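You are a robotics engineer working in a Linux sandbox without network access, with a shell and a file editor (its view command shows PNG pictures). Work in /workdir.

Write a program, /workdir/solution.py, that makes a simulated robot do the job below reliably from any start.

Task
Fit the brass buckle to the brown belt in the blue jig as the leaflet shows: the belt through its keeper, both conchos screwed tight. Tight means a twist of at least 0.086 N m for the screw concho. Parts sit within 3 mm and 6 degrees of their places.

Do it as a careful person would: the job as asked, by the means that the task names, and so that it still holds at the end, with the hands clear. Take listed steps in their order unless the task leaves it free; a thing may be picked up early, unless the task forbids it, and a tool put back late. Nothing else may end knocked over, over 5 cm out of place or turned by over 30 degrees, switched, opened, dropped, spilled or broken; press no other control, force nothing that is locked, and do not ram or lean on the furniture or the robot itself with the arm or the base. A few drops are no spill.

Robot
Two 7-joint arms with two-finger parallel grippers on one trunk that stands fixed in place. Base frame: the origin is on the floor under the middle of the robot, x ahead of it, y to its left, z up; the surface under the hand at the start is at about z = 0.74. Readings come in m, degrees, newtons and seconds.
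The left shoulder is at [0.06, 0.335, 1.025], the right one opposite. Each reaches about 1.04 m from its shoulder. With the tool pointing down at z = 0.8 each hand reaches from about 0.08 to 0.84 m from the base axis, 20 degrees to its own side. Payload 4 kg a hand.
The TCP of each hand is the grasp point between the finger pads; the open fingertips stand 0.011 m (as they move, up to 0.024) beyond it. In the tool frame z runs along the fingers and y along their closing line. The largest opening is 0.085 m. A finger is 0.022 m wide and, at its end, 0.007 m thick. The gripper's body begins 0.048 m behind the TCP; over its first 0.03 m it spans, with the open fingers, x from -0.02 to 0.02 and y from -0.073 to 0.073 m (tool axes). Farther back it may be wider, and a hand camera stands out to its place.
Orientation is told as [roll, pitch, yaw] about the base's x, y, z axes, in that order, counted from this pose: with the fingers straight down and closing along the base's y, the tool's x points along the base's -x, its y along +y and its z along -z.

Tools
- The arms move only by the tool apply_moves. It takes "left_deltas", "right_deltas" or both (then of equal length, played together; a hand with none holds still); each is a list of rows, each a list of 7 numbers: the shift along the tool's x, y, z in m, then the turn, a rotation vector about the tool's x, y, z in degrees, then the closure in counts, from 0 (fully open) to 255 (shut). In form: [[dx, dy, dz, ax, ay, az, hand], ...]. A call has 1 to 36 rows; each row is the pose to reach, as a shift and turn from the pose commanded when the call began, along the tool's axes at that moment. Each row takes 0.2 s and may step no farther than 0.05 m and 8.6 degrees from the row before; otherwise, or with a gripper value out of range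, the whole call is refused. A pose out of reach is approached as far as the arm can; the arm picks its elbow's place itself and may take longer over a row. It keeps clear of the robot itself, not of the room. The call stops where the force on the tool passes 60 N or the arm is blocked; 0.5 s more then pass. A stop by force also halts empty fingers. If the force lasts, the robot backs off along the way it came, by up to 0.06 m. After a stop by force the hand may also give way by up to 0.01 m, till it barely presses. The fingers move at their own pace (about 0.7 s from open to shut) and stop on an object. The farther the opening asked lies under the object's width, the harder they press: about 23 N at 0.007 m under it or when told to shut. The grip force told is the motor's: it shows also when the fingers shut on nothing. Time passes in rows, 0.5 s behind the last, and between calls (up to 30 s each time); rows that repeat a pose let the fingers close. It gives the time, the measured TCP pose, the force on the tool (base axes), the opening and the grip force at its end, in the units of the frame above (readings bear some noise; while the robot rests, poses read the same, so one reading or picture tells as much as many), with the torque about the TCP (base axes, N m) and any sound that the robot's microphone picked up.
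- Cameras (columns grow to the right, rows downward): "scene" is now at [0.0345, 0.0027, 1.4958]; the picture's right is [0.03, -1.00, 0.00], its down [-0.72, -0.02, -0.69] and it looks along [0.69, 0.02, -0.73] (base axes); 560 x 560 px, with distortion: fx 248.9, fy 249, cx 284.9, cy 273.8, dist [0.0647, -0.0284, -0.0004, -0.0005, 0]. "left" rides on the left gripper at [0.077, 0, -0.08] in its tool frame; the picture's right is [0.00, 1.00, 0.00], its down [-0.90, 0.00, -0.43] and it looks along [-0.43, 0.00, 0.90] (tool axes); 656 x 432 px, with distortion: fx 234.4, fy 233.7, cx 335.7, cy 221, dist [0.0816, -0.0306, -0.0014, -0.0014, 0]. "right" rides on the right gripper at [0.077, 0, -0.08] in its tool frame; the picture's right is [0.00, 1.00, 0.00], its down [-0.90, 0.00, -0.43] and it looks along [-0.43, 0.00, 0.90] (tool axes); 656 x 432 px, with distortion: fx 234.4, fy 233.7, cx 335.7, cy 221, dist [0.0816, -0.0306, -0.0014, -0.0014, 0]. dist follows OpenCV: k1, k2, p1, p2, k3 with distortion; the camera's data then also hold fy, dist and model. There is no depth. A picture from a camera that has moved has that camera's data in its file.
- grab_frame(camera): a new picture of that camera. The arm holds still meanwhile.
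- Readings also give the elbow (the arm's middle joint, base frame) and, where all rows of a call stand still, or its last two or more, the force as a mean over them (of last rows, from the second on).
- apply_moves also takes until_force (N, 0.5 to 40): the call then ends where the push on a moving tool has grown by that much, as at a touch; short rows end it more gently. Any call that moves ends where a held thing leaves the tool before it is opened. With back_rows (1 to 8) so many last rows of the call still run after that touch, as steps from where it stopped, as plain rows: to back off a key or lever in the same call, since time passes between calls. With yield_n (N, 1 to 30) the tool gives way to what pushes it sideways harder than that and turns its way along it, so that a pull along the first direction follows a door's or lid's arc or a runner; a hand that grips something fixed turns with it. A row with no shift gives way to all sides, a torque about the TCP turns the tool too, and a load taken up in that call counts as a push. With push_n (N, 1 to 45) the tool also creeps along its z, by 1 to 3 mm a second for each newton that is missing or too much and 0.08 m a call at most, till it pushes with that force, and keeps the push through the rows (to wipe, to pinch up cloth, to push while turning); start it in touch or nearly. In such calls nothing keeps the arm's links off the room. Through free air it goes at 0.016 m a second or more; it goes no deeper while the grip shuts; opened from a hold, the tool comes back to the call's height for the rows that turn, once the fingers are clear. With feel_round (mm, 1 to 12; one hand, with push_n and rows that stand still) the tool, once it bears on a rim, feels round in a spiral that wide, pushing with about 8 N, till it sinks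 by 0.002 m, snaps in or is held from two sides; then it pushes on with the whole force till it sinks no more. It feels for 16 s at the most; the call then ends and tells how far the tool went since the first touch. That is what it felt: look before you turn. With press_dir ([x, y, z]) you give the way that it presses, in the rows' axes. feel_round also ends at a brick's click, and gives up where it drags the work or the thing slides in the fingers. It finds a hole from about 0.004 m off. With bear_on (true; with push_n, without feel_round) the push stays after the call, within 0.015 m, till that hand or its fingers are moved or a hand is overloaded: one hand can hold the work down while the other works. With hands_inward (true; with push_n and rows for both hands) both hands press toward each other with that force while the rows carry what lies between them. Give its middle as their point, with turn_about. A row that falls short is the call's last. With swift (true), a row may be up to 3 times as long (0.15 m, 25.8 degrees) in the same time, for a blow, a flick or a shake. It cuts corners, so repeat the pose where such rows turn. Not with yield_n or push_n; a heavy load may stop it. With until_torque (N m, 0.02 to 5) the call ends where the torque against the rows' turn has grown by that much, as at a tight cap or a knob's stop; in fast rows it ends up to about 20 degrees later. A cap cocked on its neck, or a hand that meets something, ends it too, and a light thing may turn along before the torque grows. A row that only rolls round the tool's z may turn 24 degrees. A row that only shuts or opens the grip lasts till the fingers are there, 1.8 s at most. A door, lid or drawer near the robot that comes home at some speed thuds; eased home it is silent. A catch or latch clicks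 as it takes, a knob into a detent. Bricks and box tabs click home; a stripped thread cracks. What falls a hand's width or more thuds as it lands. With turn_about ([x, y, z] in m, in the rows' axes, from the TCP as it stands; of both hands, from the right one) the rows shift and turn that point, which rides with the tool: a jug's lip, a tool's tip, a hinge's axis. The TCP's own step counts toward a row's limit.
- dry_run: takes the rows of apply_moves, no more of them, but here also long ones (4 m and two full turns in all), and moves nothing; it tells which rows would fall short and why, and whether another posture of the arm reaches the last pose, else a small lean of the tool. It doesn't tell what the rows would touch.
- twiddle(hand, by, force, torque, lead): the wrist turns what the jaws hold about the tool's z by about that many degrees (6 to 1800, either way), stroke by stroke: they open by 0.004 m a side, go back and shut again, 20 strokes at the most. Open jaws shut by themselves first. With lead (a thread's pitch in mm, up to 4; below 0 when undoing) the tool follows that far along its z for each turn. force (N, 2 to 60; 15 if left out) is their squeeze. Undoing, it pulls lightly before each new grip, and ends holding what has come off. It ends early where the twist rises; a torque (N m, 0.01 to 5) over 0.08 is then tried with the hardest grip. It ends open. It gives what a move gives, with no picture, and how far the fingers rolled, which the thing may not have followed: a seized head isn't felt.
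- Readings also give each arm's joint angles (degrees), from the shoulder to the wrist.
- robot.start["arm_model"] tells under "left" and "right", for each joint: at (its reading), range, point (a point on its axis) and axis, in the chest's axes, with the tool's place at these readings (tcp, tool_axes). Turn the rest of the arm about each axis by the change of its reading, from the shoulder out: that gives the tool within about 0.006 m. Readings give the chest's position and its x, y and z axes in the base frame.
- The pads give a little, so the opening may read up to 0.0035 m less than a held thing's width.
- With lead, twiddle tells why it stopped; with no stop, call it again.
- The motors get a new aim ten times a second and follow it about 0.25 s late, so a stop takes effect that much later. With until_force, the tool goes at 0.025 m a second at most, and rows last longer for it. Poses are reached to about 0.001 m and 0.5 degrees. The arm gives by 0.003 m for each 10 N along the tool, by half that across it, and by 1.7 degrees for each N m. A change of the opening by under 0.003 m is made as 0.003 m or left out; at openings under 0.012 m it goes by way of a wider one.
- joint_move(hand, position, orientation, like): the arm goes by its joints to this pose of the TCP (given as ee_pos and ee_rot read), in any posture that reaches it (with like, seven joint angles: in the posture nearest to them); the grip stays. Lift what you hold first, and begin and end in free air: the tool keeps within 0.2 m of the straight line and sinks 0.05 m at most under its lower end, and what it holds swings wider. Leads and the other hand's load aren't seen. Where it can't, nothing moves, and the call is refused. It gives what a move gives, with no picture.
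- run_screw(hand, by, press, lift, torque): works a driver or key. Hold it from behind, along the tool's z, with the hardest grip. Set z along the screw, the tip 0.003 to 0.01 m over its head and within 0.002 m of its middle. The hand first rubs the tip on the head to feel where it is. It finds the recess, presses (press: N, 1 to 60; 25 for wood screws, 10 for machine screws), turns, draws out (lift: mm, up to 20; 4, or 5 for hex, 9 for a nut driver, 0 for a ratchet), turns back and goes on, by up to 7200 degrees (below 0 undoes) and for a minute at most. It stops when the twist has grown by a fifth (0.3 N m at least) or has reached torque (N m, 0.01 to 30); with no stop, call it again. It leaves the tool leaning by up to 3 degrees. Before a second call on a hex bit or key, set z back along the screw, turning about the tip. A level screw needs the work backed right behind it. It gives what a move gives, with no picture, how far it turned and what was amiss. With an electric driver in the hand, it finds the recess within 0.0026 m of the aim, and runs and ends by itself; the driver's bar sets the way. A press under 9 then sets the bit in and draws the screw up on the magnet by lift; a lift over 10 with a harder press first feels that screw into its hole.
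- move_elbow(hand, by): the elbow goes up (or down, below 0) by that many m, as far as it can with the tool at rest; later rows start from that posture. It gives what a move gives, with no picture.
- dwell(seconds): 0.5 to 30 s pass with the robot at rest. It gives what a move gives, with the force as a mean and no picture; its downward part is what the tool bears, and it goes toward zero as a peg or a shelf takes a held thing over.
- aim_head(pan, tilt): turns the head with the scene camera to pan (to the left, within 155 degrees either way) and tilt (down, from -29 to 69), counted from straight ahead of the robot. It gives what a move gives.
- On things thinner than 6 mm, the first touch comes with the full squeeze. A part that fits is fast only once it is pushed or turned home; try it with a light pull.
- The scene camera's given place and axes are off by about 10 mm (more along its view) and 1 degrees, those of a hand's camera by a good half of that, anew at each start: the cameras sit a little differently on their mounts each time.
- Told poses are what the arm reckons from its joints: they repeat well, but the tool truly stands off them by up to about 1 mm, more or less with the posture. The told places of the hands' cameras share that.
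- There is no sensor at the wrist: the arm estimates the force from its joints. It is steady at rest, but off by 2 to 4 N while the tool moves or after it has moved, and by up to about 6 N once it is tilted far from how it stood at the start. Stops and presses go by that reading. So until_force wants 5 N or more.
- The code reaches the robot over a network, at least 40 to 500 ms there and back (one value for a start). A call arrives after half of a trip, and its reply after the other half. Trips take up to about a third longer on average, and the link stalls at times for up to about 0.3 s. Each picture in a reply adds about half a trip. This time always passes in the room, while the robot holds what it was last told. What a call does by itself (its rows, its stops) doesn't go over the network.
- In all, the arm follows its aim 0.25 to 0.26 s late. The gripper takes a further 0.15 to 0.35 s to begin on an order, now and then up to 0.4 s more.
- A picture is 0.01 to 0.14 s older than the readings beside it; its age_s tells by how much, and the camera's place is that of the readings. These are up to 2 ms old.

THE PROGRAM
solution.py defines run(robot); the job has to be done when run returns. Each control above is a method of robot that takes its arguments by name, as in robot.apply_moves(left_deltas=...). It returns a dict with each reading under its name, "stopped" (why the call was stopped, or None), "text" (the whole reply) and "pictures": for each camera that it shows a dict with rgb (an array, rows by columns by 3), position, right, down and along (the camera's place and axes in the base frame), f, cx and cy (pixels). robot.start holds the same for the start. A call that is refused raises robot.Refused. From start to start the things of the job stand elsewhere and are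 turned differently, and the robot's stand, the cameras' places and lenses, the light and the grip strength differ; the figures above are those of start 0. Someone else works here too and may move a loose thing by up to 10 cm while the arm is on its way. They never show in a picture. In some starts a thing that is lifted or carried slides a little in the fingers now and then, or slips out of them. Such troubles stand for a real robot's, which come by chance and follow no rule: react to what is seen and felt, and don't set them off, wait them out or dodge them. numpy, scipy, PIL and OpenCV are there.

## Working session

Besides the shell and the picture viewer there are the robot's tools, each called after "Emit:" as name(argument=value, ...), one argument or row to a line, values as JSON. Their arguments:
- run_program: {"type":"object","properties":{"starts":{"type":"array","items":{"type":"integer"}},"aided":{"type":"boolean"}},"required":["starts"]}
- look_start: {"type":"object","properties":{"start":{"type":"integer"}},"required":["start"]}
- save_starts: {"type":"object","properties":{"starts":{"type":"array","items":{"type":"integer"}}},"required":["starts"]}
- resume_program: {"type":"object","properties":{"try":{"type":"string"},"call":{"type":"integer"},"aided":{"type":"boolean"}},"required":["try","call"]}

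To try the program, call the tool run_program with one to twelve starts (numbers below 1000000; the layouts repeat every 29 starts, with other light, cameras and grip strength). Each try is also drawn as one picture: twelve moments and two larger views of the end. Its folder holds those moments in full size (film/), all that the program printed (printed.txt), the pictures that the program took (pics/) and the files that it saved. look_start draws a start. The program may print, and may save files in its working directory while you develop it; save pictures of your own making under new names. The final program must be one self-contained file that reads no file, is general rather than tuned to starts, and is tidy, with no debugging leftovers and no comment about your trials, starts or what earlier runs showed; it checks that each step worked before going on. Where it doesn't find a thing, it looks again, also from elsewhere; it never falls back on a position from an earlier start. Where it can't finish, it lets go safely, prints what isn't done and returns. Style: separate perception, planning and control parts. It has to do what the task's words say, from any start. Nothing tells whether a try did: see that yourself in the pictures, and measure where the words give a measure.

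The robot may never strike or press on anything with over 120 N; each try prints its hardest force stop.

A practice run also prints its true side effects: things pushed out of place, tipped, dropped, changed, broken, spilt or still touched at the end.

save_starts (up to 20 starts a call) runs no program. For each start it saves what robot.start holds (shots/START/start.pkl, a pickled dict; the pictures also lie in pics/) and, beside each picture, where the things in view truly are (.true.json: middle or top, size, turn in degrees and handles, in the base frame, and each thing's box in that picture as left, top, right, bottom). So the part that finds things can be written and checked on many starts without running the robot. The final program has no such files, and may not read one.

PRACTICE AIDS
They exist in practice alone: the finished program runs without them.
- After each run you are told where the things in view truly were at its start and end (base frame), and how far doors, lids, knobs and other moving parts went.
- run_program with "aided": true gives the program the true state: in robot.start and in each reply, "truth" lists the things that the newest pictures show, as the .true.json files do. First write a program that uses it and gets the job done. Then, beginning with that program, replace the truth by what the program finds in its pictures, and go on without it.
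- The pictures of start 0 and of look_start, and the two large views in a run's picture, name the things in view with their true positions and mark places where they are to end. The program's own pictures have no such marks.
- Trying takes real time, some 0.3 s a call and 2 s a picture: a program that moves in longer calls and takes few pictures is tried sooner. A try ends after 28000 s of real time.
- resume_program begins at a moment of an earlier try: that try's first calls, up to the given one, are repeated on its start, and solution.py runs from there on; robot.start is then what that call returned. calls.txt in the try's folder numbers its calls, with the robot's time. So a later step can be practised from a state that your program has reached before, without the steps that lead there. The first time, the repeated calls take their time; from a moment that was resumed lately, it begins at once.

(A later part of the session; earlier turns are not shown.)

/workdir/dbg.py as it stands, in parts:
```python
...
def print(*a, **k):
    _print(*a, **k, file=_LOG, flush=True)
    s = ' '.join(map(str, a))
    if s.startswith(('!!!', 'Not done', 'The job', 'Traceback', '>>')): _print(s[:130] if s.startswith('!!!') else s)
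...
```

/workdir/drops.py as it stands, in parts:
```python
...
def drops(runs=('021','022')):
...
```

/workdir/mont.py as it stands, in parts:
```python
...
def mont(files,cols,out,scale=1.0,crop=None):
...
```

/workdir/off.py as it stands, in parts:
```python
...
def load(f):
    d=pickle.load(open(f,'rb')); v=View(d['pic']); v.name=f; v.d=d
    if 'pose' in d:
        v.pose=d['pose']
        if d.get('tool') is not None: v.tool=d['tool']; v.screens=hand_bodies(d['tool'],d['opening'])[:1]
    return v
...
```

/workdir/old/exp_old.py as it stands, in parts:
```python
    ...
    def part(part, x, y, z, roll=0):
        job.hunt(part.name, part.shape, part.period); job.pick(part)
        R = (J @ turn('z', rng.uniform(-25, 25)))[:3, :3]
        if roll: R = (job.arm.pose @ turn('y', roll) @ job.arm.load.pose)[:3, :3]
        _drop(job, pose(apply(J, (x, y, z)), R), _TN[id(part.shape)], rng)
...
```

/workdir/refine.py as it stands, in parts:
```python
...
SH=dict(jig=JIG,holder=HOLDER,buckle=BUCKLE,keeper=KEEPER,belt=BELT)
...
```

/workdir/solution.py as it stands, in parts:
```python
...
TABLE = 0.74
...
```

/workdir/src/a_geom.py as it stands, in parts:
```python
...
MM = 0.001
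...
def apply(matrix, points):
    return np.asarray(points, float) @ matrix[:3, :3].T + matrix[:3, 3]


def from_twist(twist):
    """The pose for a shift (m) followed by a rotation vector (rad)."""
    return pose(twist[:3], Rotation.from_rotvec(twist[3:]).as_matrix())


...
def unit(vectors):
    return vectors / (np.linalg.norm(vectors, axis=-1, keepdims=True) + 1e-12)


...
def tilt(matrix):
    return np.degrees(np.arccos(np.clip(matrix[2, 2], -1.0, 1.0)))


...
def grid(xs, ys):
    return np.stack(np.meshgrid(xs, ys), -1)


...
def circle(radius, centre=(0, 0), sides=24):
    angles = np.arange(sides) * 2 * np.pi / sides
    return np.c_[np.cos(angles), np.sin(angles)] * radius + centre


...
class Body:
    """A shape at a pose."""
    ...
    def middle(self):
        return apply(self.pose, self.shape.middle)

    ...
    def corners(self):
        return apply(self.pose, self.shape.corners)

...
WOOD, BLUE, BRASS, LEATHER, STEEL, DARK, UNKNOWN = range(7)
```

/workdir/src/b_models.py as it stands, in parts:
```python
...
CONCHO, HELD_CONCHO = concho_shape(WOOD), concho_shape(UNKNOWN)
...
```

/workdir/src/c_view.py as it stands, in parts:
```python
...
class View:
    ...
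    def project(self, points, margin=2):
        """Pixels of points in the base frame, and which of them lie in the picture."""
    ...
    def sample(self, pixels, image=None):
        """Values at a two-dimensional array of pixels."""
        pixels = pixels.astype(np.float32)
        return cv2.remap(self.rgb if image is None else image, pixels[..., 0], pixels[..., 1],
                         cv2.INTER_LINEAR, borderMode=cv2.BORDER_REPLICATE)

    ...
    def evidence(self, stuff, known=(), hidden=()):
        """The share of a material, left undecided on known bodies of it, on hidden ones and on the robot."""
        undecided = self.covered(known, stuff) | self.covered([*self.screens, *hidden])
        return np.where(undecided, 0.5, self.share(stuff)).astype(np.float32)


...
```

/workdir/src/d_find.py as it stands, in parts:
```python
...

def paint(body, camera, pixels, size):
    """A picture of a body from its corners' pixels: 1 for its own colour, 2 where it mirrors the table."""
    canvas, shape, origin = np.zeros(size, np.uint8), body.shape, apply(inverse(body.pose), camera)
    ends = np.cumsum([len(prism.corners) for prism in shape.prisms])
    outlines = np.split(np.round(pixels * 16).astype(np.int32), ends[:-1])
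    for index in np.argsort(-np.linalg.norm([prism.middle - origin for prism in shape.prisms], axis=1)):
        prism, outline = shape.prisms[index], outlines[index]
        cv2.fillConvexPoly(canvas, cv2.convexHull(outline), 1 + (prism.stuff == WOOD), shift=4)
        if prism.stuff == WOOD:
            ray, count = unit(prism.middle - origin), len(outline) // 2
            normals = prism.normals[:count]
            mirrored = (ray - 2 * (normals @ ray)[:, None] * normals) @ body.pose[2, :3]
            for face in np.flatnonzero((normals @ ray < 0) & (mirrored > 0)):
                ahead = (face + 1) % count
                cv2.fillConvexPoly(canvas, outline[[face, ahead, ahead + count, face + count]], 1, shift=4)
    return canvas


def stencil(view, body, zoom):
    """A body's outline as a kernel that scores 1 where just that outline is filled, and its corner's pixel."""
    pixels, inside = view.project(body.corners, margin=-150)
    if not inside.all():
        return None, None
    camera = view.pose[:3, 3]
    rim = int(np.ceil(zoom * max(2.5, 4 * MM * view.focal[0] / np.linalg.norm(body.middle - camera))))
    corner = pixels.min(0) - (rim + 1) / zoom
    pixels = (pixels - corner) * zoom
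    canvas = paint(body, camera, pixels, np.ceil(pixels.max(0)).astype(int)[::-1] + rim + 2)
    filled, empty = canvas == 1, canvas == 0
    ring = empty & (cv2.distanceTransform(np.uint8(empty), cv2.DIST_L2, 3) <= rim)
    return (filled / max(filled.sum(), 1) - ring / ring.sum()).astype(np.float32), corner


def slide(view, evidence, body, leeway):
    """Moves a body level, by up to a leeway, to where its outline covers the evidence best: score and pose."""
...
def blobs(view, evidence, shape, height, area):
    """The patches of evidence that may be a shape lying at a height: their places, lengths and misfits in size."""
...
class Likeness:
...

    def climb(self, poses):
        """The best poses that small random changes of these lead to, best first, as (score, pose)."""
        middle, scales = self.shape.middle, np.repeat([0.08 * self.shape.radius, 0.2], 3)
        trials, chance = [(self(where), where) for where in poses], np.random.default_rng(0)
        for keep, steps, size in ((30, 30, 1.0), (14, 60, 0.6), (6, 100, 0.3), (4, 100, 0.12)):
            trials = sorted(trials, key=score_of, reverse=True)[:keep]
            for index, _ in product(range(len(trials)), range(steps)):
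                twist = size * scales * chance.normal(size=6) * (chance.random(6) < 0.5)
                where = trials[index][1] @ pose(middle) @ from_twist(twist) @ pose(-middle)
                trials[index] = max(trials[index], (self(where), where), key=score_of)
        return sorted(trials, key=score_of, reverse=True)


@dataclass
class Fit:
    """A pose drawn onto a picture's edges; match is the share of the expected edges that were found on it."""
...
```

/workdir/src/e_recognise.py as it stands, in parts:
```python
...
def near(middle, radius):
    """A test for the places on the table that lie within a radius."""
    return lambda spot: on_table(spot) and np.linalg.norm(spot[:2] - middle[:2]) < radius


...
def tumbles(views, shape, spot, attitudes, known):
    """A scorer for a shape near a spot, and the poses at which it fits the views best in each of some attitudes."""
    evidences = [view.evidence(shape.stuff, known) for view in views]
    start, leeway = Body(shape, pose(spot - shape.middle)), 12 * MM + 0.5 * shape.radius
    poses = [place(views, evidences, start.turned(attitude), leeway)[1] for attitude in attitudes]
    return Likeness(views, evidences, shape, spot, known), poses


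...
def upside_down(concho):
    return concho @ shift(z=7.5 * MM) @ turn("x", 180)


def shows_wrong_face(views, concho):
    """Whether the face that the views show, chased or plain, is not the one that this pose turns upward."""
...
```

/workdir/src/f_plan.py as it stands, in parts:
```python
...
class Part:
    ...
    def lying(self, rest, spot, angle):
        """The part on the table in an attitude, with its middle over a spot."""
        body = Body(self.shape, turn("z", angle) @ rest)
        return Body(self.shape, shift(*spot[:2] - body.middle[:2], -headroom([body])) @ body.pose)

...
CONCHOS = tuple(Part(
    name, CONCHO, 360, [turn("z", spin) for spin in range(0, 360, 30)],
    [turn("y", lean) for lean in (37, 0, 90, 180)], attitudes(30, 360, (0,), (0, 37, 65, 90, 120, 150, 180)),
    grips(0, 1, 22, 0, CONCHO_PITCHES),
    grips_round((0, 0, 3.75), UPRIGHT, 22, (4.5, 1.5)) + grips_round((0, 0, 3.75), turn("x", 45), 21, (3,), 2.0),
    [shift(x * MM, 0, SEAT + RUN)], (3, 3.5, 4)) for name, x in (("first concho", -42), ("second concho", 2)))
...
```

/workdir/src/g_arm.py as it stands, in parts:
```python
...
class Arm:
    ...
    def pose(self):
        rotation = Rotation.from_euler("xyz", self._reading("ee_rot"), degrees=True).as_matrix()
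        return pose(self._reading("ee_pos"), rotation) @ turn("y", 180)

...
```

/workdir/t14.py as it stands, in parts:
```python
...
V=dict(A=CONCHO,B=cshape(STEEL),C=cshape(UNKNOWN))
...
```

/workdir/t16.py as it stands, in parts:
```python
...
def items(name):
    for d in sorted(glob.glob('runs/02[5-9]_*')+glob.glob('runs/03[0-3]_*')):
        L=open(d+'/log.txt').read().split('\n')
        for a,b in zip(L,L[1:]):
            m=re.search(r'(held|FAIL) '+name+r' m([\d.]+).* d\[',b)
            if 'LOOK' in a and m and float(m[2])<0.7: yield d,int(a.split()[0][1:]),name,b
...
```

View /workdir/v/m.png

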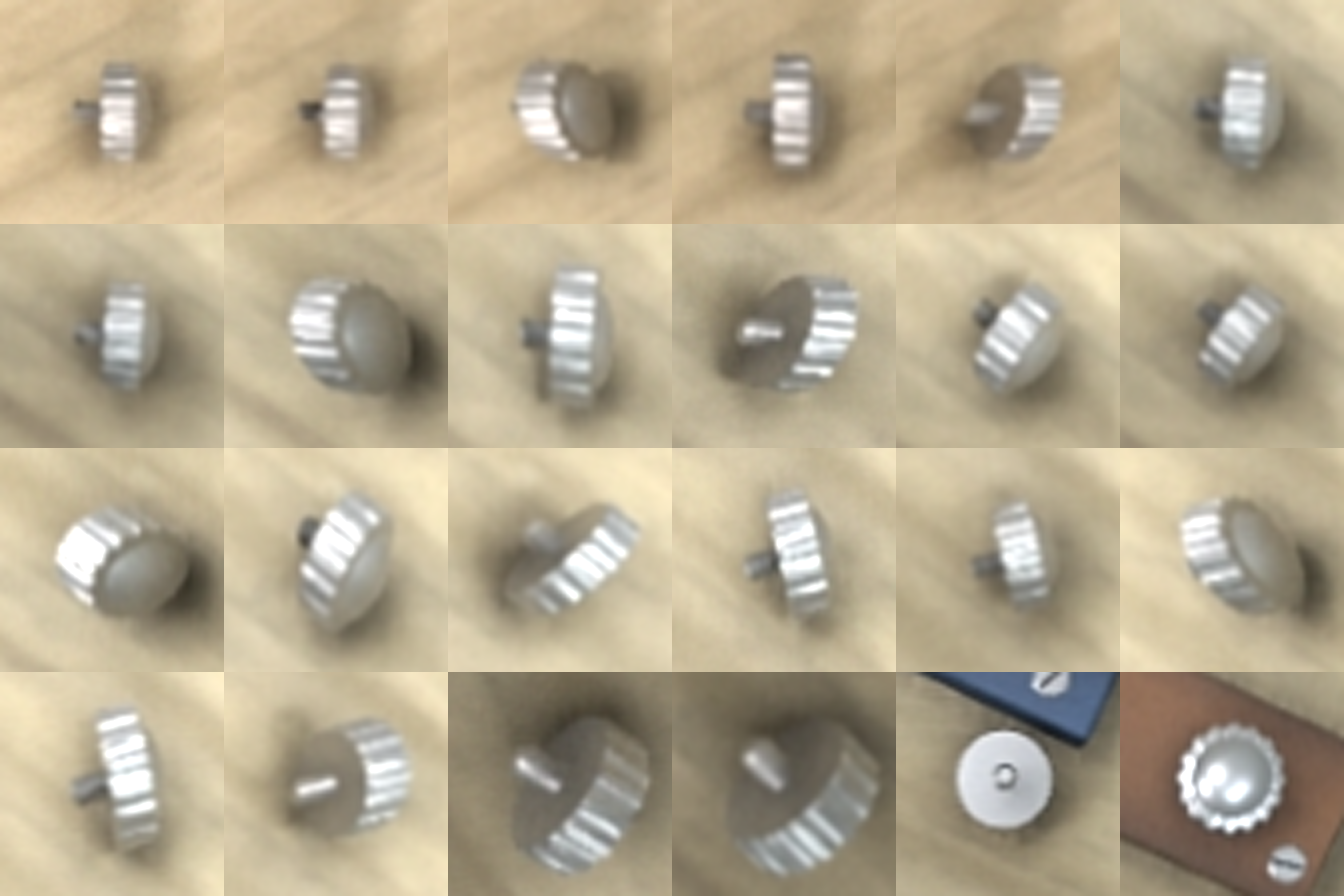

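```bash
cd /workdir && export OMP_NUM_THREADS=1 && grep -E "tumbled concho \[|again|plan first" runs/034_start47/log.txt | sed -n 18,34p | cut -c1-170; grep -E "tumbled concho|again|TROUBLE|plan .*concho" runs/034_start44/log.txt | sed -n 8,40p | cut -c1-170; cat > cases.py <<'E'
"concho sightings from the logs"
from refine import *
import re
def cases():
    out=[]
    for d in sorted(glob.glob('runs/02[1-9]_*')+glob.glob('runs/03*_*')):
        try: L=open(d+'/log.txt').read().split('\n')
        except OSError: continue
        looks=[]; seen=[]
        for l in L:
            if 'LOOK' in l: looks.append((int(l.split()[0][1:]),'views_round' in l))
            if 'tumbled concho' in l and len(looks)>=4 and all(r for _,r in looks[-4:]):
                fs=[f'{d}/v{n:03d}.pkl' for n,_ in looks[-4:]]
                try: D=pickle.load(open(fs[0],'rb'))
                except OSError: continue
                if not D.get('truth'): continue
                spot=apply(D['tool'],(0.035,0,0.125+0.8*CONCHO.radius))
                if any(np.linalg.norm(spot-s)<0.01 for s in seen) and 'start4' in d and looks[-1][0]>260: continue
                seen.append(spot)
                ts=[t for t in D['truth'] if t['name']=='screw concho' and np.linalg.norm(np.array(t['centre'])[:2]-spot[:2])<0.025]
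                out.append((d[5:],looks[-4][0],fs,spot,ts[0] if ts else None,l.strip()[15:50]))
    return out
if __name__=='__main__':
    C=cases(); pickle.dump(C,open('cases.pkl','wb'))
    print(len(C),Counter((c[4] or {}).get('tilt','none') for c in C)); print(Counter(c[0] for c in C))
E
python3 cases.py
```

```text
     again [537.9, 7.7, 749.5] h-129.7 t56.5 | true [0.541, 0.015] z0.736 h178.0 t90
     again [755.9, -317.5, 755.8] h-0.0 t0.8 | true [0.755, -0.316] z0.749 h-90.0 t0
     tumbled concho [511.3, -313.3, 891.4] h-74.4 t162.2 | true [0.563, 0.034] z0.736 h50.0 t90
     plan first concho STAGE[l f-74 p45 r0 w22/40 c0.9 d0 [511.3, -313.3, 891.4] h-74.4 t162.2][l f-90 p-27 r-0 w22/40 c0.7 d0 [540.0, 8.0, 750.7] h90.0 t90.0] 14s
     again None
     tumbled concho [509.7, -308.5, 891.3] h-48.7 t6.5 | true [0.563, 0.034] z0.736 h50.0 t90
     plan first concho STAGE[l f-49 p30 r0 w22/40 c0.3 d0 [509.7, -308.5, 891.3] h-48.7 t6.5][l f-30 p-1 r0 w22/40 c0.0 d0 [539.0, 10.6, 746.9] h-30.0 t37.0] 10s
     again None
     tumbled concho [512.8, -310.8, 895.2] h-108.3 t160.6 | true [0.563, 0.034] z0.736 h50.0 t90
     plan first concho STAGE[l f-108 p44 r0 w22/40 c0.6 d0 [512.8, -310.8, 895.2] h71.7 t160.6][l f-90 p-27 r-0 w22/40 c0.7 d0 [540.0, 8.0, 750.7] h-118.9 t90.0] 16s
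     again None
     tumbled concho [509.9, -312.8, 891.1] h-82.8 t164.6 | true [0.563, 0.034] z0.736 h50.0 t90
     plan first concho STAGE[l f-83 p57 r0 w22/40 c1.4 d0 [509.9, -312.8, 891.1] h-82.8 t164.6][l f-90 p-18 r-0 w22/40 c0.3 d0 [540.0, 8.0, 750.7] h90.0 t90.0] 14s
     again None
     tumbled concho [406.7, -421.7, 754.5] h111.2 t162.4 | true [0.563, 0.034] z0.736 h50.0 t90
     plan first concho STAGE[r f-69 p-27 r0 w22/40 c2.1 d0 [406.7, -421.7, 754.5] h111.2 t162.4][r f-60 p45 r0 w22/40 c2.2 d0 [539.0, 11.7, 750.7] h-60.0 t90.0] 13s
     again None
     plan first concho FINAL[r f0 p22 r0 w22/40 c0.2 d0 [755.1, -165.8, 755.9] h0.0 t0.0][r f30 p22 r0 w22/40 c0.4 d0 [755.9, 90.6, 770.9] h29.9 t0.1] 0s
     again [755.8, -166.0, 756.8] h0.0 t0.2 | true [0.755, -0.164] z0.749 h-90.0 t0
!!! TROUBLE at 182: stopped in row 12 (right hand): the held thing left the tool; the commanded pose is now the measured one
     tumbled concho [697.3, -54.9, 747.6] h-159.2 t9.9 | true [0.695, -0.054] z0.74 h-93.0 t0
     plan first concho FINAL[l f-9 p10 r0 w22/40 c0.3 d0 [697.0, -55.0, 747.0] h-9.2 t0.0][l f-30 p10 r0 w22/40 c0.1 d0 [755.8, 90.7, 770.7] h-30.1 t0.2] 0s
     again [695.0, -55.0, 747.0] h-9.2 t0.0 | true [0.695, -0.054] z0.74 h-93.0 t0
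     plan second concho FINAL[r f0 p18 r0 w22/40 c0.2 d0 [756.1, -217.7, 756.9] h0.0 t0.1][r f30 p18 r0 w22/40 c0.4 d0 [755.1, 47.4, 771.0] h29.8 t0.3] 0s
     again [755.4, -217.6, 755.9] h0.3 t0.2 | true [0.755, -0.216] z0.749 h-90.0 t0
!!! TROUBLE at 248: stopped in row 15 (right hand): the held thing left the tool; the commanded pose is now the measured one
     tumbled concho [669.9, -92.1, 751.4] h-129.2 t176.4 | true [0.669, -0.09] z0.74 h127.0 t180
     plan second concho STAGE[r f111 p-27 r0 w22/40 c0.7 d0 [670.0, -92.0, 751.0] h110.8 t180.0][r f120 p63 r0 w22/40 c1.8 d0 [541.0, 68.3, 750.7] h-88.9 t90.0] 11s
     again None
!!! TROUBLE at 265: the second concho is no longer where it was seen
     tumbled concho [678.0, -14.6, 751.3] h-137.2 t177.1 | true [0.677, -0.013] z0.74 h127.0 t180
     plan second concho STAGE[r f133 p-27 r0 w22/40 c0.8 d0 [678.1, -14.6, 751.0] h-47.2 t180.0][r f120 p63 r0 w22/40 c1.8 d0 [541.0, 68.3, 750.7] h120.0 t90.0] 9s
     again [678.5, -14.1, 751.0] h-47.2 t180.0 | true [0.677, -0.013] z0.74 h127.0 t180
     tumbled concho [542.5, 68.2, 752.2] h121.1 t88.3 | true [0.541, 0.072] z0.738 h30.0 t90
     plan second concho STAGE[r f121 p-27 r0 w22/40 c2.2 d0 [542.5, 68.2, 750.7] h121.1 t90.0][r f0 p26 r0 w22/40 c0.4 d0 [538.8, 70.0, 746.9] h0.0 t37.0] 11s
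     again [545.1, 65.9, 750.7] h121.1 t90.0 | true [0.541, 0.072] z0.738 h30.0 t90
     tumbled concho [537.6, 69.4, 746.8] h0.4 t40.0 | true [0.539, 0.071] z0.733 h-166.0 t38
     plan second concho FINAL[l f0 p-23 r0 w22/40 c0.2 d0 [537.7, 69.4, 746.9] h0.4 t37.0][l f-30 p14 r-0 w22/40 c0.1 d0 [755.1, 47.4, 771.0] h-30.2 t0.3] 0s
     again [537.0, 70.1, 746.9] h0.4 t37.0 | true [0.539, 0.071] z0.733 h-166.0 t38
84 Counter({'none': 69, 90: 5, 180: 4, 0: 3, 37: 2, 38: 1})
Counter({'034_start47': 47, '034_start41': 30, '034_start44': 4, '033_start35': 2, '031_start13': 1})
```

```bash
cd /workdir && export OMP_NUM_THREADS=1 && cat drops.py; python3 - <<'E'
from drops import *
A=[a for a in drops(['0%02d'%i for i in range(15,31)]) if a[1]=='concho']
for a in A: print(a[0],len(a[2]),a[3])
E
ls runs | tr '\n' ' ' | cut -c1-2500
```

```text
"the recorded drops"
from refine import *
import re
def drops(runs=('021','022')):
    for r in runs:
        for d in sorted(glob.glob(f'runs/{r}_*')):
            for l in open(d+'/log.txt'):
                m=re.match(r'>> DROP (.*?) (\[.*?\]) (.*)',l)
                if m and m[3]!='None':
                    name={v:k for k,v in TN.items()}[m[1]]
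                    yield d[5:],name,[f'{d}/v{n:03d}.pkl' for n in eval(m[2])],eval(m[3])
002_start1 003_start0 004_start0 005_start1 006_start0 007_start0 008_start0 009_start0 010_start0 011_start0 012_start0 013_start0 014_start0 015_start0 016_start0 017_start0 018_start0 019_start0 020_start1 020_start2 020_start3 020_start4 021_start10 021_start5 021_start6 021_start7 021_start8 021_start9 022_start10 022_start11 022_start12 022_start13 022_start14 022_start15 022_start16 022_start8 023_start3 023_start4 024_start4 025_start4 026_start4 027_start4 028_start4 029_start4 030_start4 031_start12 031_start13 031_start6 031_start7 031_start8 031_start9 032_start29 032_start30 032_start31 032_start32 032_start33 032_start34 033_start35 033_start36 033_start37 033_start38 033_start39 033_start40 034_start41 034_start42 034_start43 034_start44 034_start45 034_start46 034_start47 034_start48 Traceback (most recent call last):
  File "<stdin>", line 2, in <module>
  File "/workdir/drops.py", line 7, in drops
    for l in open(d+'/log.txt'):
             ~~~~^^^^^^^^^^^^^^
FileNotFoundError: [Errno 2] No such file or directory: 'runs/015_start0/log.txt'
```

```bash
cd /workdir && export OMP_NUM_THREADS=1 && python3 - <<'E'
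p='src/d_find.py'; s=open(p).read()
a=s.index('def paint('); b=s.index('def stencil(')
s=s[:a]+'''def paint(body, camera, pixels, size):
    """A picture of a body from its corners' pixels: 1 for its own colour, 2 where steel mirrors the table."""
    canvas, shape, origin = np.zeros(size, np.uint8), body.shape, apply(inverse(body.pose), camera)
    ends = np.cumsum([len(prism.corners) for prism in shape.prisms])
    outlines = np.split(np.round(pixels * 16).astype(np.int32), ends[:-1])
    for index in np.argsort(-np.linalg.norm([prism.middle - origin for prism in shape.prisms], axis=1)):
        prism, outline = shape.prisms[index], outlines[index]
        if shape.stuff != STEEL:
            cv2.fillConvexPoly(canvas, cv2.convexHull(outline), 1, shift=4)
            continue
        ray, count = unit(prism.middle - origin), len(outline) // 2
        slopes = prism.normals @ ray
        colours = 1 + ((ray - 2 * slopes[:, None] * prism.normals) @ body.pose[2, :3] < 0)
        cv2.fillConvexPoly(canvas, cv2.convexHull(outline), int(colours[-1]), shift=4)
        for face in np.flatnonzero((slopes < 0) & (colours != colours[-1]) & (prism.stuff != STEEL)):
            ahead = (face + 1) % count
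            cv2.fillConvexPoly(canvas, outline[[face, ahead, ahead + count, face + count]], int(colours[face]), shift=4)
    return canvas


'''+s[b:]
open(p,'w').write(s)
E
cat >> cases.py <<'E'
    from drops import drops
    for d,name,fs,t in drops(('021','022','023')):
        if name=='concho': C.append((d,int(fs[0][-7:-4]),fs,np.array(t[0]),dict(centre=t[0],yaw=t[1],tilt=t[2]),'drop'))
    pickle.dump(C,open('cases.pkl','wb')); print(len(C),Counter((c[4] or {}).get('tilt','none') for c in C))
E
python3 cases.py | tail -1
cat > t20.py <<'E'
from refine import *
from multiprocessing import Pool
C=pickle.load(open('cases.pkl','rb'))
def one(c):
    d,n,fs,spot,t,old=c; V=[load(f) for f in fs]; t0=time.time()
    known=[Body(SH.get(k,CONCHO),P) for k,P in V[0].d['world'].items() if not ('concho' in k and (np.linalg.norm(P[:3,3]-spot)<0.03 or tilt(P)>5))]
    B=sorted(blobs(V[0],V[0].evidence(STEEL,known),CONCHO,TABLE+0.018,near(spot,0.17)),key=lambda b:np.linalg.norm((b[0]-spot)[:2])+0.05*b[2])
    if t and B: spot=B[0][0]
    L,poses=tumbles(V,CONCHO,spot,CONCHOS[0].tumbles,known); T=L.climb(poses); flip=shows_wrong_face(V,T[0][1])
    if flip: T=L.climb([upside_down(w) for _,w in T])
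    s,P=T[0]; b=Body(CONCHO,P)
    own=np.mean([(paint(b,v.pose[:3,3],(v.project(b.corners,margin=-150)[0]-corner)*zoom,g.shape[1:])==1).sum() for v,corner,zoom,g in L.windows] or [0])/1000
    txt=f"{d} {n} w{len(L.windows)} s{s:.2f} own{own:.2f} t{tilt(P):.0f} dir{np.degrees(np.arctan2(P[1,2],P[0,2])):.0f} z{b.corners[:,2].min()*1e3:.0f} {'flip' if flip else ''}"
    if t: txt+=f" | true t{t['tilt']} d{((b.middle-t['centre'])*1e3).round(1)} mis{B[0][2] if B else -1:.1f}"
    else: txt+=f' {b.middle.round(2)}'
    return txt+f' {time.time()-t0:.0f}s'
if __name__=='__main__':
    A=[c for c in C if bool(c[4])==(sys.argv[1]=='true')]
    with Pool(2) as p: print('\n'.join(p.map(one,A)))
E
python3 t20.py true
```

```text
100 Counter({'none': 69, 37: 9, 180: 7, 90: 7, 0: 5, 38: 1, 150: 1, 114: 1})
031_start13 134 w4 s3.19 own4.18 t31 dir82 z738  | true t37 d[ 1.   0.6 -1.2] mis0.0 7s
033_start35 195 w4 s3.52 own4.28 t18 dir-23 z737  | true t38 d[-1.8  2.1 -2.2] mis0.0 7s
033_start35 218 w4 s3.18 own3.71 t159 dir155 z740 flip | true t37 d[ 0.1 -0.5  1.8] mis0.0 9s
034_start41 131 w4 s4.73 own4.69 t173 dir36 z740 flip | true t180 d[0.5 1.2 0.6] mis0.0 10s
034_start41 155 w4 s2.13 own1.92 t90 dir-119 z740  | true t90 d[-0.   0.3 -0.4] mis0.0 7s
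034_start44 190 w4 s5.18 own5.30 t9 dir-163 z740  | true t0 d[ 1.9 -1.1  0.6] mis0.0 9s
034_start44 256 w4 s4.89 own4.77 t178 dir30 z740 flip | true t180 d[ 1.  -1.8  0.6] mis0.0 11s
034_start44 271 w4 s4.85 own4.78 t178 dir36 z740 flip | true t180 d[ 0.9 -1.5  0.3] mis0.0 9s
034_start44 293 w4 s2.59 own2.10 t91 dir119 z740  | true t90 d[ 0.9 -1.9 -0.1] mis0.0 7s
034_start47 146 w4 s5.49 own5.71 t17 dir70 z757  | true t0 d[ 0.1 -0.9  1.5] mis0.0 7s
034_start47 170 w4 s4.97 own4.94 t178 dir68 z740 flip | true t180 d[ 1.1 -1.2  0.1] mis0.0 12s
034_start47 194 w4 s2.56 own2.15 t92 dir-59 z739  | true t90 d[ 0.8 -0.6 -0.9] mis0.0 6s
034_start47 217 w4 s2.55 own2.14 t90 dir-92 z740  | true t90 d[ 1.  -0.2 -0.6] mis0.0 7s
034_start47 239 w4 s2.43 own2.15 t87 dir-40 z740  | true t90 d[ 1.3 -0.7 -0.4] mis0.0 7s
034_start47 457 w4 s6.05 own5.56 t22 dir-101 z764  | true t0 d[-0.9 -0.7  2.7] mis0.0 8s
021_start5 46 w3 s2.56 own2.75 t37 dir122 z738  | true t37 d[ 0.8 -2.3 -1.2] mis0.0 5s
021_start5 65 w3 s4.57 own3.90 t35 dir-164 z764 flip | true t37 d[ 0.1 -1.1  0.7] mis0.0 7s
021_start6 55 w3 s4.55 own3.76 t33 dir122 z762 flip | true t37 d[ 0.2 -0.  -1. ] mis0.0 7s
021_start7 46 w3 s2.54 own2.89 t40 dir-168 z738  | true t37 d[ 2.6  1.  -1.2] mis0.0 5s
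021_start9 46 w3 s3.90 own3.99 t166 dir12 z741 flip | true t180 d[0.  0.8 1.4] mis0.0 7s
021_start9 65 w3 s4.87 own4.38 t16 dir-4 z764  | true t37 d[-0.7  0.1  0.7] mis0.0 5s
022_start10 46 w4 s5.14 own5.10 t176 dir66 z741 flip | true t180 d[-0.4  0.1  0.9] mis0.0 9s
022_start10 67 w4 s6.39 own3.43 t152 dir-116 z762  | true t150 d[-0.5  0.6  0.9] mis0.0 8s
022_start11 46 w2 s2.30 own1.92 t105 dir-175 z742  | true t114 d[0.1 0.  1.7] mis1.2 5s
022_start11 67 w4 s6.88 own5.02 t22 dir-11 z766  | true t0 d[ 0.5 -0.2  1.8] mis0.0 8s
022_start12 46 w4 s3.32 own3.71 t31 dir-119 z738  | true t37 d[ 0.8 -0.2 -1.2] mis0.0 8s
022_start12 67 w4 s7.52 own6.27 t4 dir72 z763  | true t37 d[-0.4 -0.7  0.1] mis0.0 10s
022_start15 46 w4 s4.91 own4.96 t0 dir21 z740  | true t0 d[ 0.3 -0.9  0.1] mis0.0 10s
022_start15 67 w4 s2.48 own1.96 t86 dir3 z741  | true t90 d[ 0.6 -0.9  0.2] mis0.0 7s
022_start16 46 w4 s2.23 own2.04 t91 dir-157 z741  | true t90 d[-0.4 -0.4  0.4] mis0.0 8s
022_start16 67 w4 s6.37 own5.13 t171 dir-171 z765  | true t180 d[-0.4 -0.7  1.5] mis0.0 9s
```

```bash
cd /workdir && export OMP_NUM_THREADS=1 && grep -E "tumbled concho|plan second" runs/033_start35/log.txt | cut -c1-170; cat > t21.py <<'E'
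from t20 import *
ims=[]
for key in sys.argv[1:]:
    r,n=key.split(':'); c=[c for c in C if c[0]==r and c[1]==int(n)][0]
    d,n,fs,spot,t,old=c; V=[load(f) for f in fs]
    known=[Body(SH.get(k,CONCHO),P) for k,P in V[0].d['world'].items() if not ('concho' in k and (np.linalg.norm(P[:3,3]-spot)<0.03 or tilt(P)>5))]
    spot=np.array(t['centre'])
    L,poses=tumbles(V,CONCHO,spot,CONCHOS[0].tumbles,known); T=L.climb(poses); print([(round(s,2),round(tilt(P))) for s,P in T],shows_wrong_face(V,T[0][1]))
    b=Body(CONCHO,T[0][1])
    for v,corner,zoom,g in L.windows:
        px=corner+grid(np.arange(200),np.arange(200))/zoom
        im=np.clip(v.sample(px)*1.2,0,255).astype(np.uint8)[:,:,::-1]
        cv=paint(b,v.pose[:3,3],(v.project(b.corners,margin=-150)[0]-corner)*zoom,g.shape[1:])
        e=cv2.cvtColor(((g[1]+1)*127).astype(np.uint8),cv2.COLOR_GRAY2BGR)
        for k,col in ((1,(0,0,255)),(2,(255,0,0))):
            cs,_=cv2.findContours((cv==k).astype(np.uint8),cv2.RETR_LIST,cv2.CHAIN_APPROX_NONE); cv2.drawContours(e,cs,-1,col,1)
        ims+=[cv2.resize(x[45:155,45:155],(165,165)) for x in (im,e)]
mont(ims,8,'v/m.png')
E
python3 t21.py 033_start35:195 033_start35:218 031_start13:134 034_start47:146 034_start44:190
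```

```text
     plan second concho FINAL[r f1 p18 r0 w22/40 c0.2 d0 [755.0, -214.6, 755.5] h0.5 t0.1][r f30 p18 r0 w22/40 c0.4 d0 [755.4, 47.6, 771.4] h30.0 t0.2] 0s
     tumbled concho [537.8, 72.4, 743.8] h-28.7 t17.6 | true [0.54, 0.07] z0.733 h-128.0 t38
     plan second concho STAGE[l f-29 p0 r0 w22/40 c0.0 d0 [537.8, 72.4, 743.8] h-28.7 t17.6][l f-30 p-19 r0 w22/40 c0.2 d0 [539.0, 70.6, 746.9] h-30.0 t37.0] 14s
     tumbled concho [536.2, 71.5, 746.6] h-22.5 t45.1 | true [0.538, 0.071] z0.733 h-129.0 t37
     plan second concho FINAL[l f-23 p-23 r0 w22/40 c0.2 d0 [536.4, 71.4, 746.9] h-22.5 t37.0][l f-30 p14 r-0 w22/40 c0.1 d0 [754.2, 49.3, 770.8] h-29.7 t0.1] 0s
[(np.float64(3.86), 18), (np.float64(3.86), 20), (np.float64(3.86), 19), (np.float64(3.86), 19)] False
[(np.float64(3.67), 23), (np.float64(3.67), 24), (np.float64(3.67), 23), (np.float64(3.67), 24)] True
[(np.float64(3.41), 30), (np.float64(3.4), 31), (np.float64(3.4), 31), (np.float64(3.4), 29)] False
[(np.float64(5.17), 18), (np.float64(5.17), 18), (np.float64(5.16), 18), (np.float64(5.16), 18)] False
[(np.float64(5.52), 9), (np.float64(5.52), 10), (np.float64(5.51), 8), (np.float64(5.51), 9)] False
```

View /workdir/v/m.png

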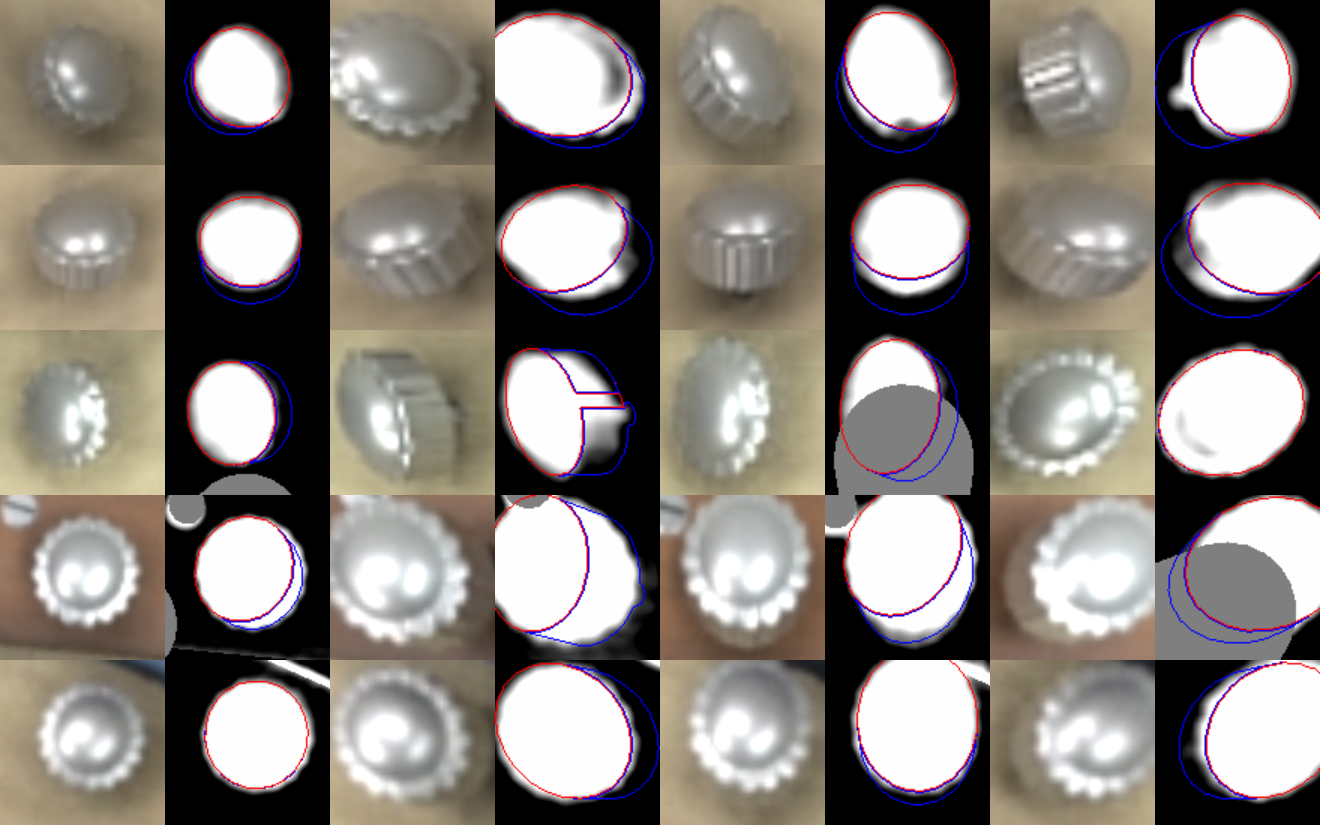

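```bash
cd /workdir && export OMP_NUM_THREADS=1 && python3 - <<'E'
p='src/d_find.py'; s=open(p).read()
a=s.index('    def climb('); b=s.index('@dataclass\nclass Fit')
s=s[:a]+'''    def climb(self, poses, freedom=(1, 1, 1, 1, 1, 1)):
        """The best poses that small random changes of these lead to, best first, as (score, pose).

        freedom tells along and round which of the base's axes they may change."""
        scales = np.repeat([0.08 * self.shape.radius, 0.2], 3) * freedom
        trials, chance = [(self(where), where) for where in poses], np.random.default_rng(0)
        for keep, steps, size in ((30, 30, 1.0), (14, 60, 0.6), (6, 100, 0.3), (4, 100, 0.12)):
            trials = sorted(trials, key=score_of, reverse=True)[:keep]
            for index, _ in product(range(len(trials)), range(steps)):
                twist = size * scales * chance.normal(size=6) * (chance.random(6) < 0.5)
                middle = apply(trials[index][1], self.shape.middle)
                where = pose(middle) @ from_twist(twist) @ pose(-middle) @ trials[index][1]
                trials[index] = max(trials[index], (self(where), where), key=score_of)
        return sorted(trials, key=score_of, reverse=True)


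'''+s[b:]
open(p,'w').write(s)
E
cat > t22.py <<'E'
from t20 import *
def mottle(views, concho):
    face = concho if tilt(concho) < 90 else upside_down(concho)
    ring = apply(face, np.vstack([np.c_[circle(radius), np.full(24, 7.5)] for radius in (5.5, 7, 8.5)]) * MM)
    m=[np.ptp(np.percentile(view.sample(view.project(ring)[0][None], view.tints)[..., 2], (15, 85))) for view in views if unit(view.pose[:3, 3] - face[:3, 3]) @ face[:3, 2] > 0.6]
    return np.median(m) if m else -1
def one(c):
    d,n,fs,spot,t,old=c; V=[load(f) for f in fs]; t0=time.time()
    known=[Body(SH.get(k,CONCHO),P) for k,P in V[0].d['world'].items() if not ('concho' in k and (np.linalg.norm(P[:3,3]-spot)<0.03 or tilt(P)>5))]
    B=sorted(blobs(V[0],V[0].evidence(STEEL,known),CONCHO,TABLE+0.018,near(spot,0.17)),key=lambda b:np.linalg.norm((b[0]-spot)[:2])+0.05*b[2])
    if t and B: spot=B[0][0]
    L,poses=tumbles(V,CONCHO,spot,CONCHOS[0].tumbles,known); T=L.climb(poses)
    s,P=T[0]; b=Body(CONCHO,P); part=CONCHOS[0]
    txt=f"{d} {n} s{s:.2f} t{tilt(P):.0f} z{b.corners[:,2].min()*1e3:.0f} mo{mottle(V,P):.2f} |"
    for rest in part.rests:
        r,Q=L.climb([part.lying(rest,b.middle,a).pose for a in range(0,360,30 if 1<tilt(rest)<179 else 360)],(1,1,0,0,0,1))[0]
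        txt+=f" {tilt(rest):.0f}:{r/max(s,.01):.2f}"+(f"/{np.degrees(np.arctan2(Q[1,2],Q[0,2])):.0f}" if 1<tilt(rest)<179 and r>0.8*s else f'/mo{mottle(V,Q):.2f}' if r>0.8*s else '')
    if t: txt+=f" | true t{t['tilt']} y{t['yaw']:.0f} z{t['centre'][2]}"
    return txt+f' {time.time()-t0:.0f}s'
if __name__=='__main__':
    A=[c for c in C if bool(c[4])==(sys.argv[1]=='true')]
    with Pool(2) as p: print('\n'.join(p.map(one,A)))
E
python3 t22.py true
```

```text
031_start13 134 s3.19 t30 z738 mo0.53 | 37:0.95/63 0:0.82/mo0.48 90:0.71 180:0.88/mo0.45 | true t37 y-83 z0.748 16s
033_start35 195 s3.52 t19 z737 mo0.23 | 37:0.94/-30 0:0.87/mo0.22 90:0.78 180:0.93/mo0.20 | true t38 y-128 z0.748 13s
033_start35 218 s3.32 t23 z738 mo0.18 | 37:0.92/-29 0:0.83/mo0.14 90:0.83/109 180:0.89/mo0.16 | true t37 y-129 z0.748 16s
034_start41 131 s4.80 t6 z737 mo0.10 | 37:0.95/-124 0:0.93/mo0.14 90:0.69 180:0.98/mo0.11 | true t180 y-143 z0.749 17s
034_start41 155 s2.13 t90 z740 mo-1.00 | 37:0.57 0:0.36 90:1.00/-119 180:0.32 | true t90 y-29 z0.751 18s
034_start44 190 s5.17 t10 z741 mo0.48 | 37:0.92/-166 0:0.99/mo0.47 90:0.68 180:0.85/mo0.51 | true t0 y-93 z0.749 15s
034_start44 256 s4.97 t1 z737 mo0.11 | 37:0.93/-156 0:0.92/mo0.11 90:0.69 180:0.98/mo0.11 | true t180 y127 z0.749 15s
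034_start44 271 s4.93 t1 z737 mo0.11 | 37:0.93/-148 0:0.92/mo0.11 90:0.69 180:0.98/mo0.11 | true t180 y127 z0.749 16s
034_start44 293 s2.59 t92 z740 mo-1.00 | 37:0.64 0:0.55 90:0.99/119 180:0.45 | true t90 y30 z0.751 19s
034_start47 146 s5.49 t18 z757 mo0.35 | 37:0.16 0:0.17 90:0.23 180:0.04 | true t0 y-83 z0.765 20s
034_start47 170 s5.04 t1 z737 mo0.10 | 37:0.91/-116 0:0.89/mo0.11 90:0.68 180:0.98/mo0.10 | true t180 y-59 z0.749 23s
034_start47 194 s2.55 t92 z739 mo-1.00 | 37:0.60 0:0.47 90:0.99/-60 180:0.40 | true t90 y-150 z0.751 21s
034_start47 217 s2.55 t90 z740 mo-1.00 | 37:0.71 0:0.51 90:0.99/-93 180:0.41 | true t90 y178 z0.751 21s
034_start47 239 s2.43 t88 z740 mo-1.00 | 37:0.49 0:0.33 90:0.99/-40 180:0.21 | true t90 y50 z0.751 21s
034_start47 457 s6.05 t23 z764 mo0.33 | 37:0.10 0:0.11 90:0.15 180:0.03 | true t0 y26 z0.77 20s
021_start5 46 s2.56 t36 z739 mo0.52 | 37:1.00/120 0:0.83/mo0.47 90:0.76 180:0.86/mo0.45 | true t37 y-86 z0.748 16s
021_start5 65 s4.58 t146 z765 mo0.55 | 37:0.60 0:0.62 90:0.50 180:0.56 | true t37 y-90 z0.772 16s
021_start6 55 s4.55 t146 z764 mo0.42 | 37:0.65 0:0.66 90:0.55 180:0.61 | true t37 y-98 z0.772 15s
021_start7 46 s2.54 t39 z738 mo0.48 | 37:0.99/-170 0:0.87/mo0.42 90:0.76 180:0.90/mo0.42 | true t37 y-82 z0.748 15s
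021_start9 46 s3.93 t2 z738 mo0.08 | 37:0.98/-173 0:0.99/mo0.09 90:0.65 180:0.98/mo0.08 | true t180 y28 z0.749 15s
021_start9 65 s4.87 t166 z766 mo0.44 | 37:0.61 0:0.63 90:0.50 180:0.57 | true t37 y-91 z0.772 14s
022_start10 46 s5.25 t4 z738 mo0.12 | 37:0.90/154 0:0.93/mo0.13 90:0.71 180:0.96/mo0.11 | true t180 y-78 z0.749 17s
022_start10 67 s6.38 t152 z762 mo0.06 | 37:0.05 0:0.05 90:0.13 180:-0.08 | true t150 y-116 z0.771 20s
022_start11 46 s2.29 t104 z743 mo-1.00 | 37:0.84/-165 0:0.76 90:0.89/-170 180:0.68 | true t114 y-75 z0.752 11s
022_start11 67 s6.88 t21 z766 mo0.34 | 37:-0.11 0:-0.13 90:-0.03 180:-0.23 | true t0 y-92 z0.773 22s
022_start12 46 s3.33 t31 z738 mo0.44 | 37:0.97/-114 0:0.86/mo0.35 90:0.74 180:0.90/mo0.33 | true t37 y-53 z0.748 22s
022_start12 67 s7.58 t38 z764 mo0.62 | 37:-0.00 0:-0.02 90:0.06 180:-0.13 | true t37 y-89 z0.772 22s
022_start15 46 s4.92 t1 z740 mo0.32 | 37:0.89/-166 0:1.00/mo0.31 90:0.69 180:0.87/mo0.33 | true t0 y-103 z0.749 15s
022_start15 67 s2.48 t85 z741 mo-1.00 | 37:0.94/-4 0:0.68 90:0.97/4 180:0.59 | true t90 y-87 z0.751 21s
022_start16 46 s2.22 t93 z741 mo-1.00 | 37:0.60 0:0.35 90:0.99/-158 180:0.26 | true t90 y-67 z0.751 20s
022_start16 67 s6.37 t169 z765 mo0.10 | 37:-0.01 0:-0.00 90:0.07 180:-0.12 | true t180 y-96 z0.773 20s
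```

```bash
cd /workdir && export OMP_NUM_THREADS=1 && cat > t23.py <<'E'
from t20 import *
def one(c):
    d,n,fs,spot,t,old=c; V=[load(f) for f in fs]; t0=time.time()
    known=[Body(SH.get(k,CONCHO),P) for k,P in V[0].d['world'].items() if not ('concho' in k and (np.linalg.norm(P[:3,3]-spot)<0.03 or tilt(P)>5))]
    B=sorted(blobs(V[0],V[0].evidence(STEEL,known),CONCHO,TABLE+0.018,near(spot,0.17)),key=lambda b:np.linalg.norm((b[0]-spot)[:2])+0.05*b[2])
    if t and B: spot=B[0][0]
    L,poses=tumbles(V,CONCHO,spot,CONCHOS[0].tumbles,known); T=L.climb(poses)
    s,P=T[0]; b=Body(CONCHO,P)
    r=[slide(v,v.evidence(STEEL,known),b,2*MM)[0] for v in V]
    return (bool(t),d,n,s,b.middle,r)
if __name__=='__main__':
    with Pool(2) as p: R=p.map(one,C)
    T=[x for x in R if x[0]]; print('true',np.sort([np.median(x[5]) for x in T]).round(2),np.sort([x[3] for x in T]).round(1)[:5])
    for x in R:
        if not x[0] and x[3]>1.0: print(x[1:3],round(x[3],2),x[4].round(2),np.round(x[5],2))
E
time python3 t23.py
```

```text
true [0.35 0.82 0.84 0.86 0.86 0.86 0.86 0.86 0.87 0.88 0.88 0.89 0.89 0.89 0.89 0.9  0.9  0.9  0.9  0.9  0.91 0.91 0.91 0.92 0.92 0.93 0.93 0.93 0.93 0.94 0.94] [2.1 2.2 2.3 2.4 2.5]
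('034_start41', 834) 9.05 [ 0.4  -0.33  0.92] [ 0.46  0.15 -0.01  0.35]
('034_start47', 496) 7.02 [ 0.51 -0.31  0.89] [-1.   -1.   -1.    0.34]
('034_start47', 1262) 11.3 [ 0.39 -0.43  0.84] [0.29 0.3  0.31 0.26]
('034_start47', 1270) 3.32 [ 0.39 -0.43  0.79] [0.22 0.24 0.28 0.26]
('034_start47', 1404) 1.49 [ 0.4  -0.43  0.76] [0.29 0.18 0.36 0.23]
real	5m15.256s
user	9m54.082s
sys	0m2.920s
```

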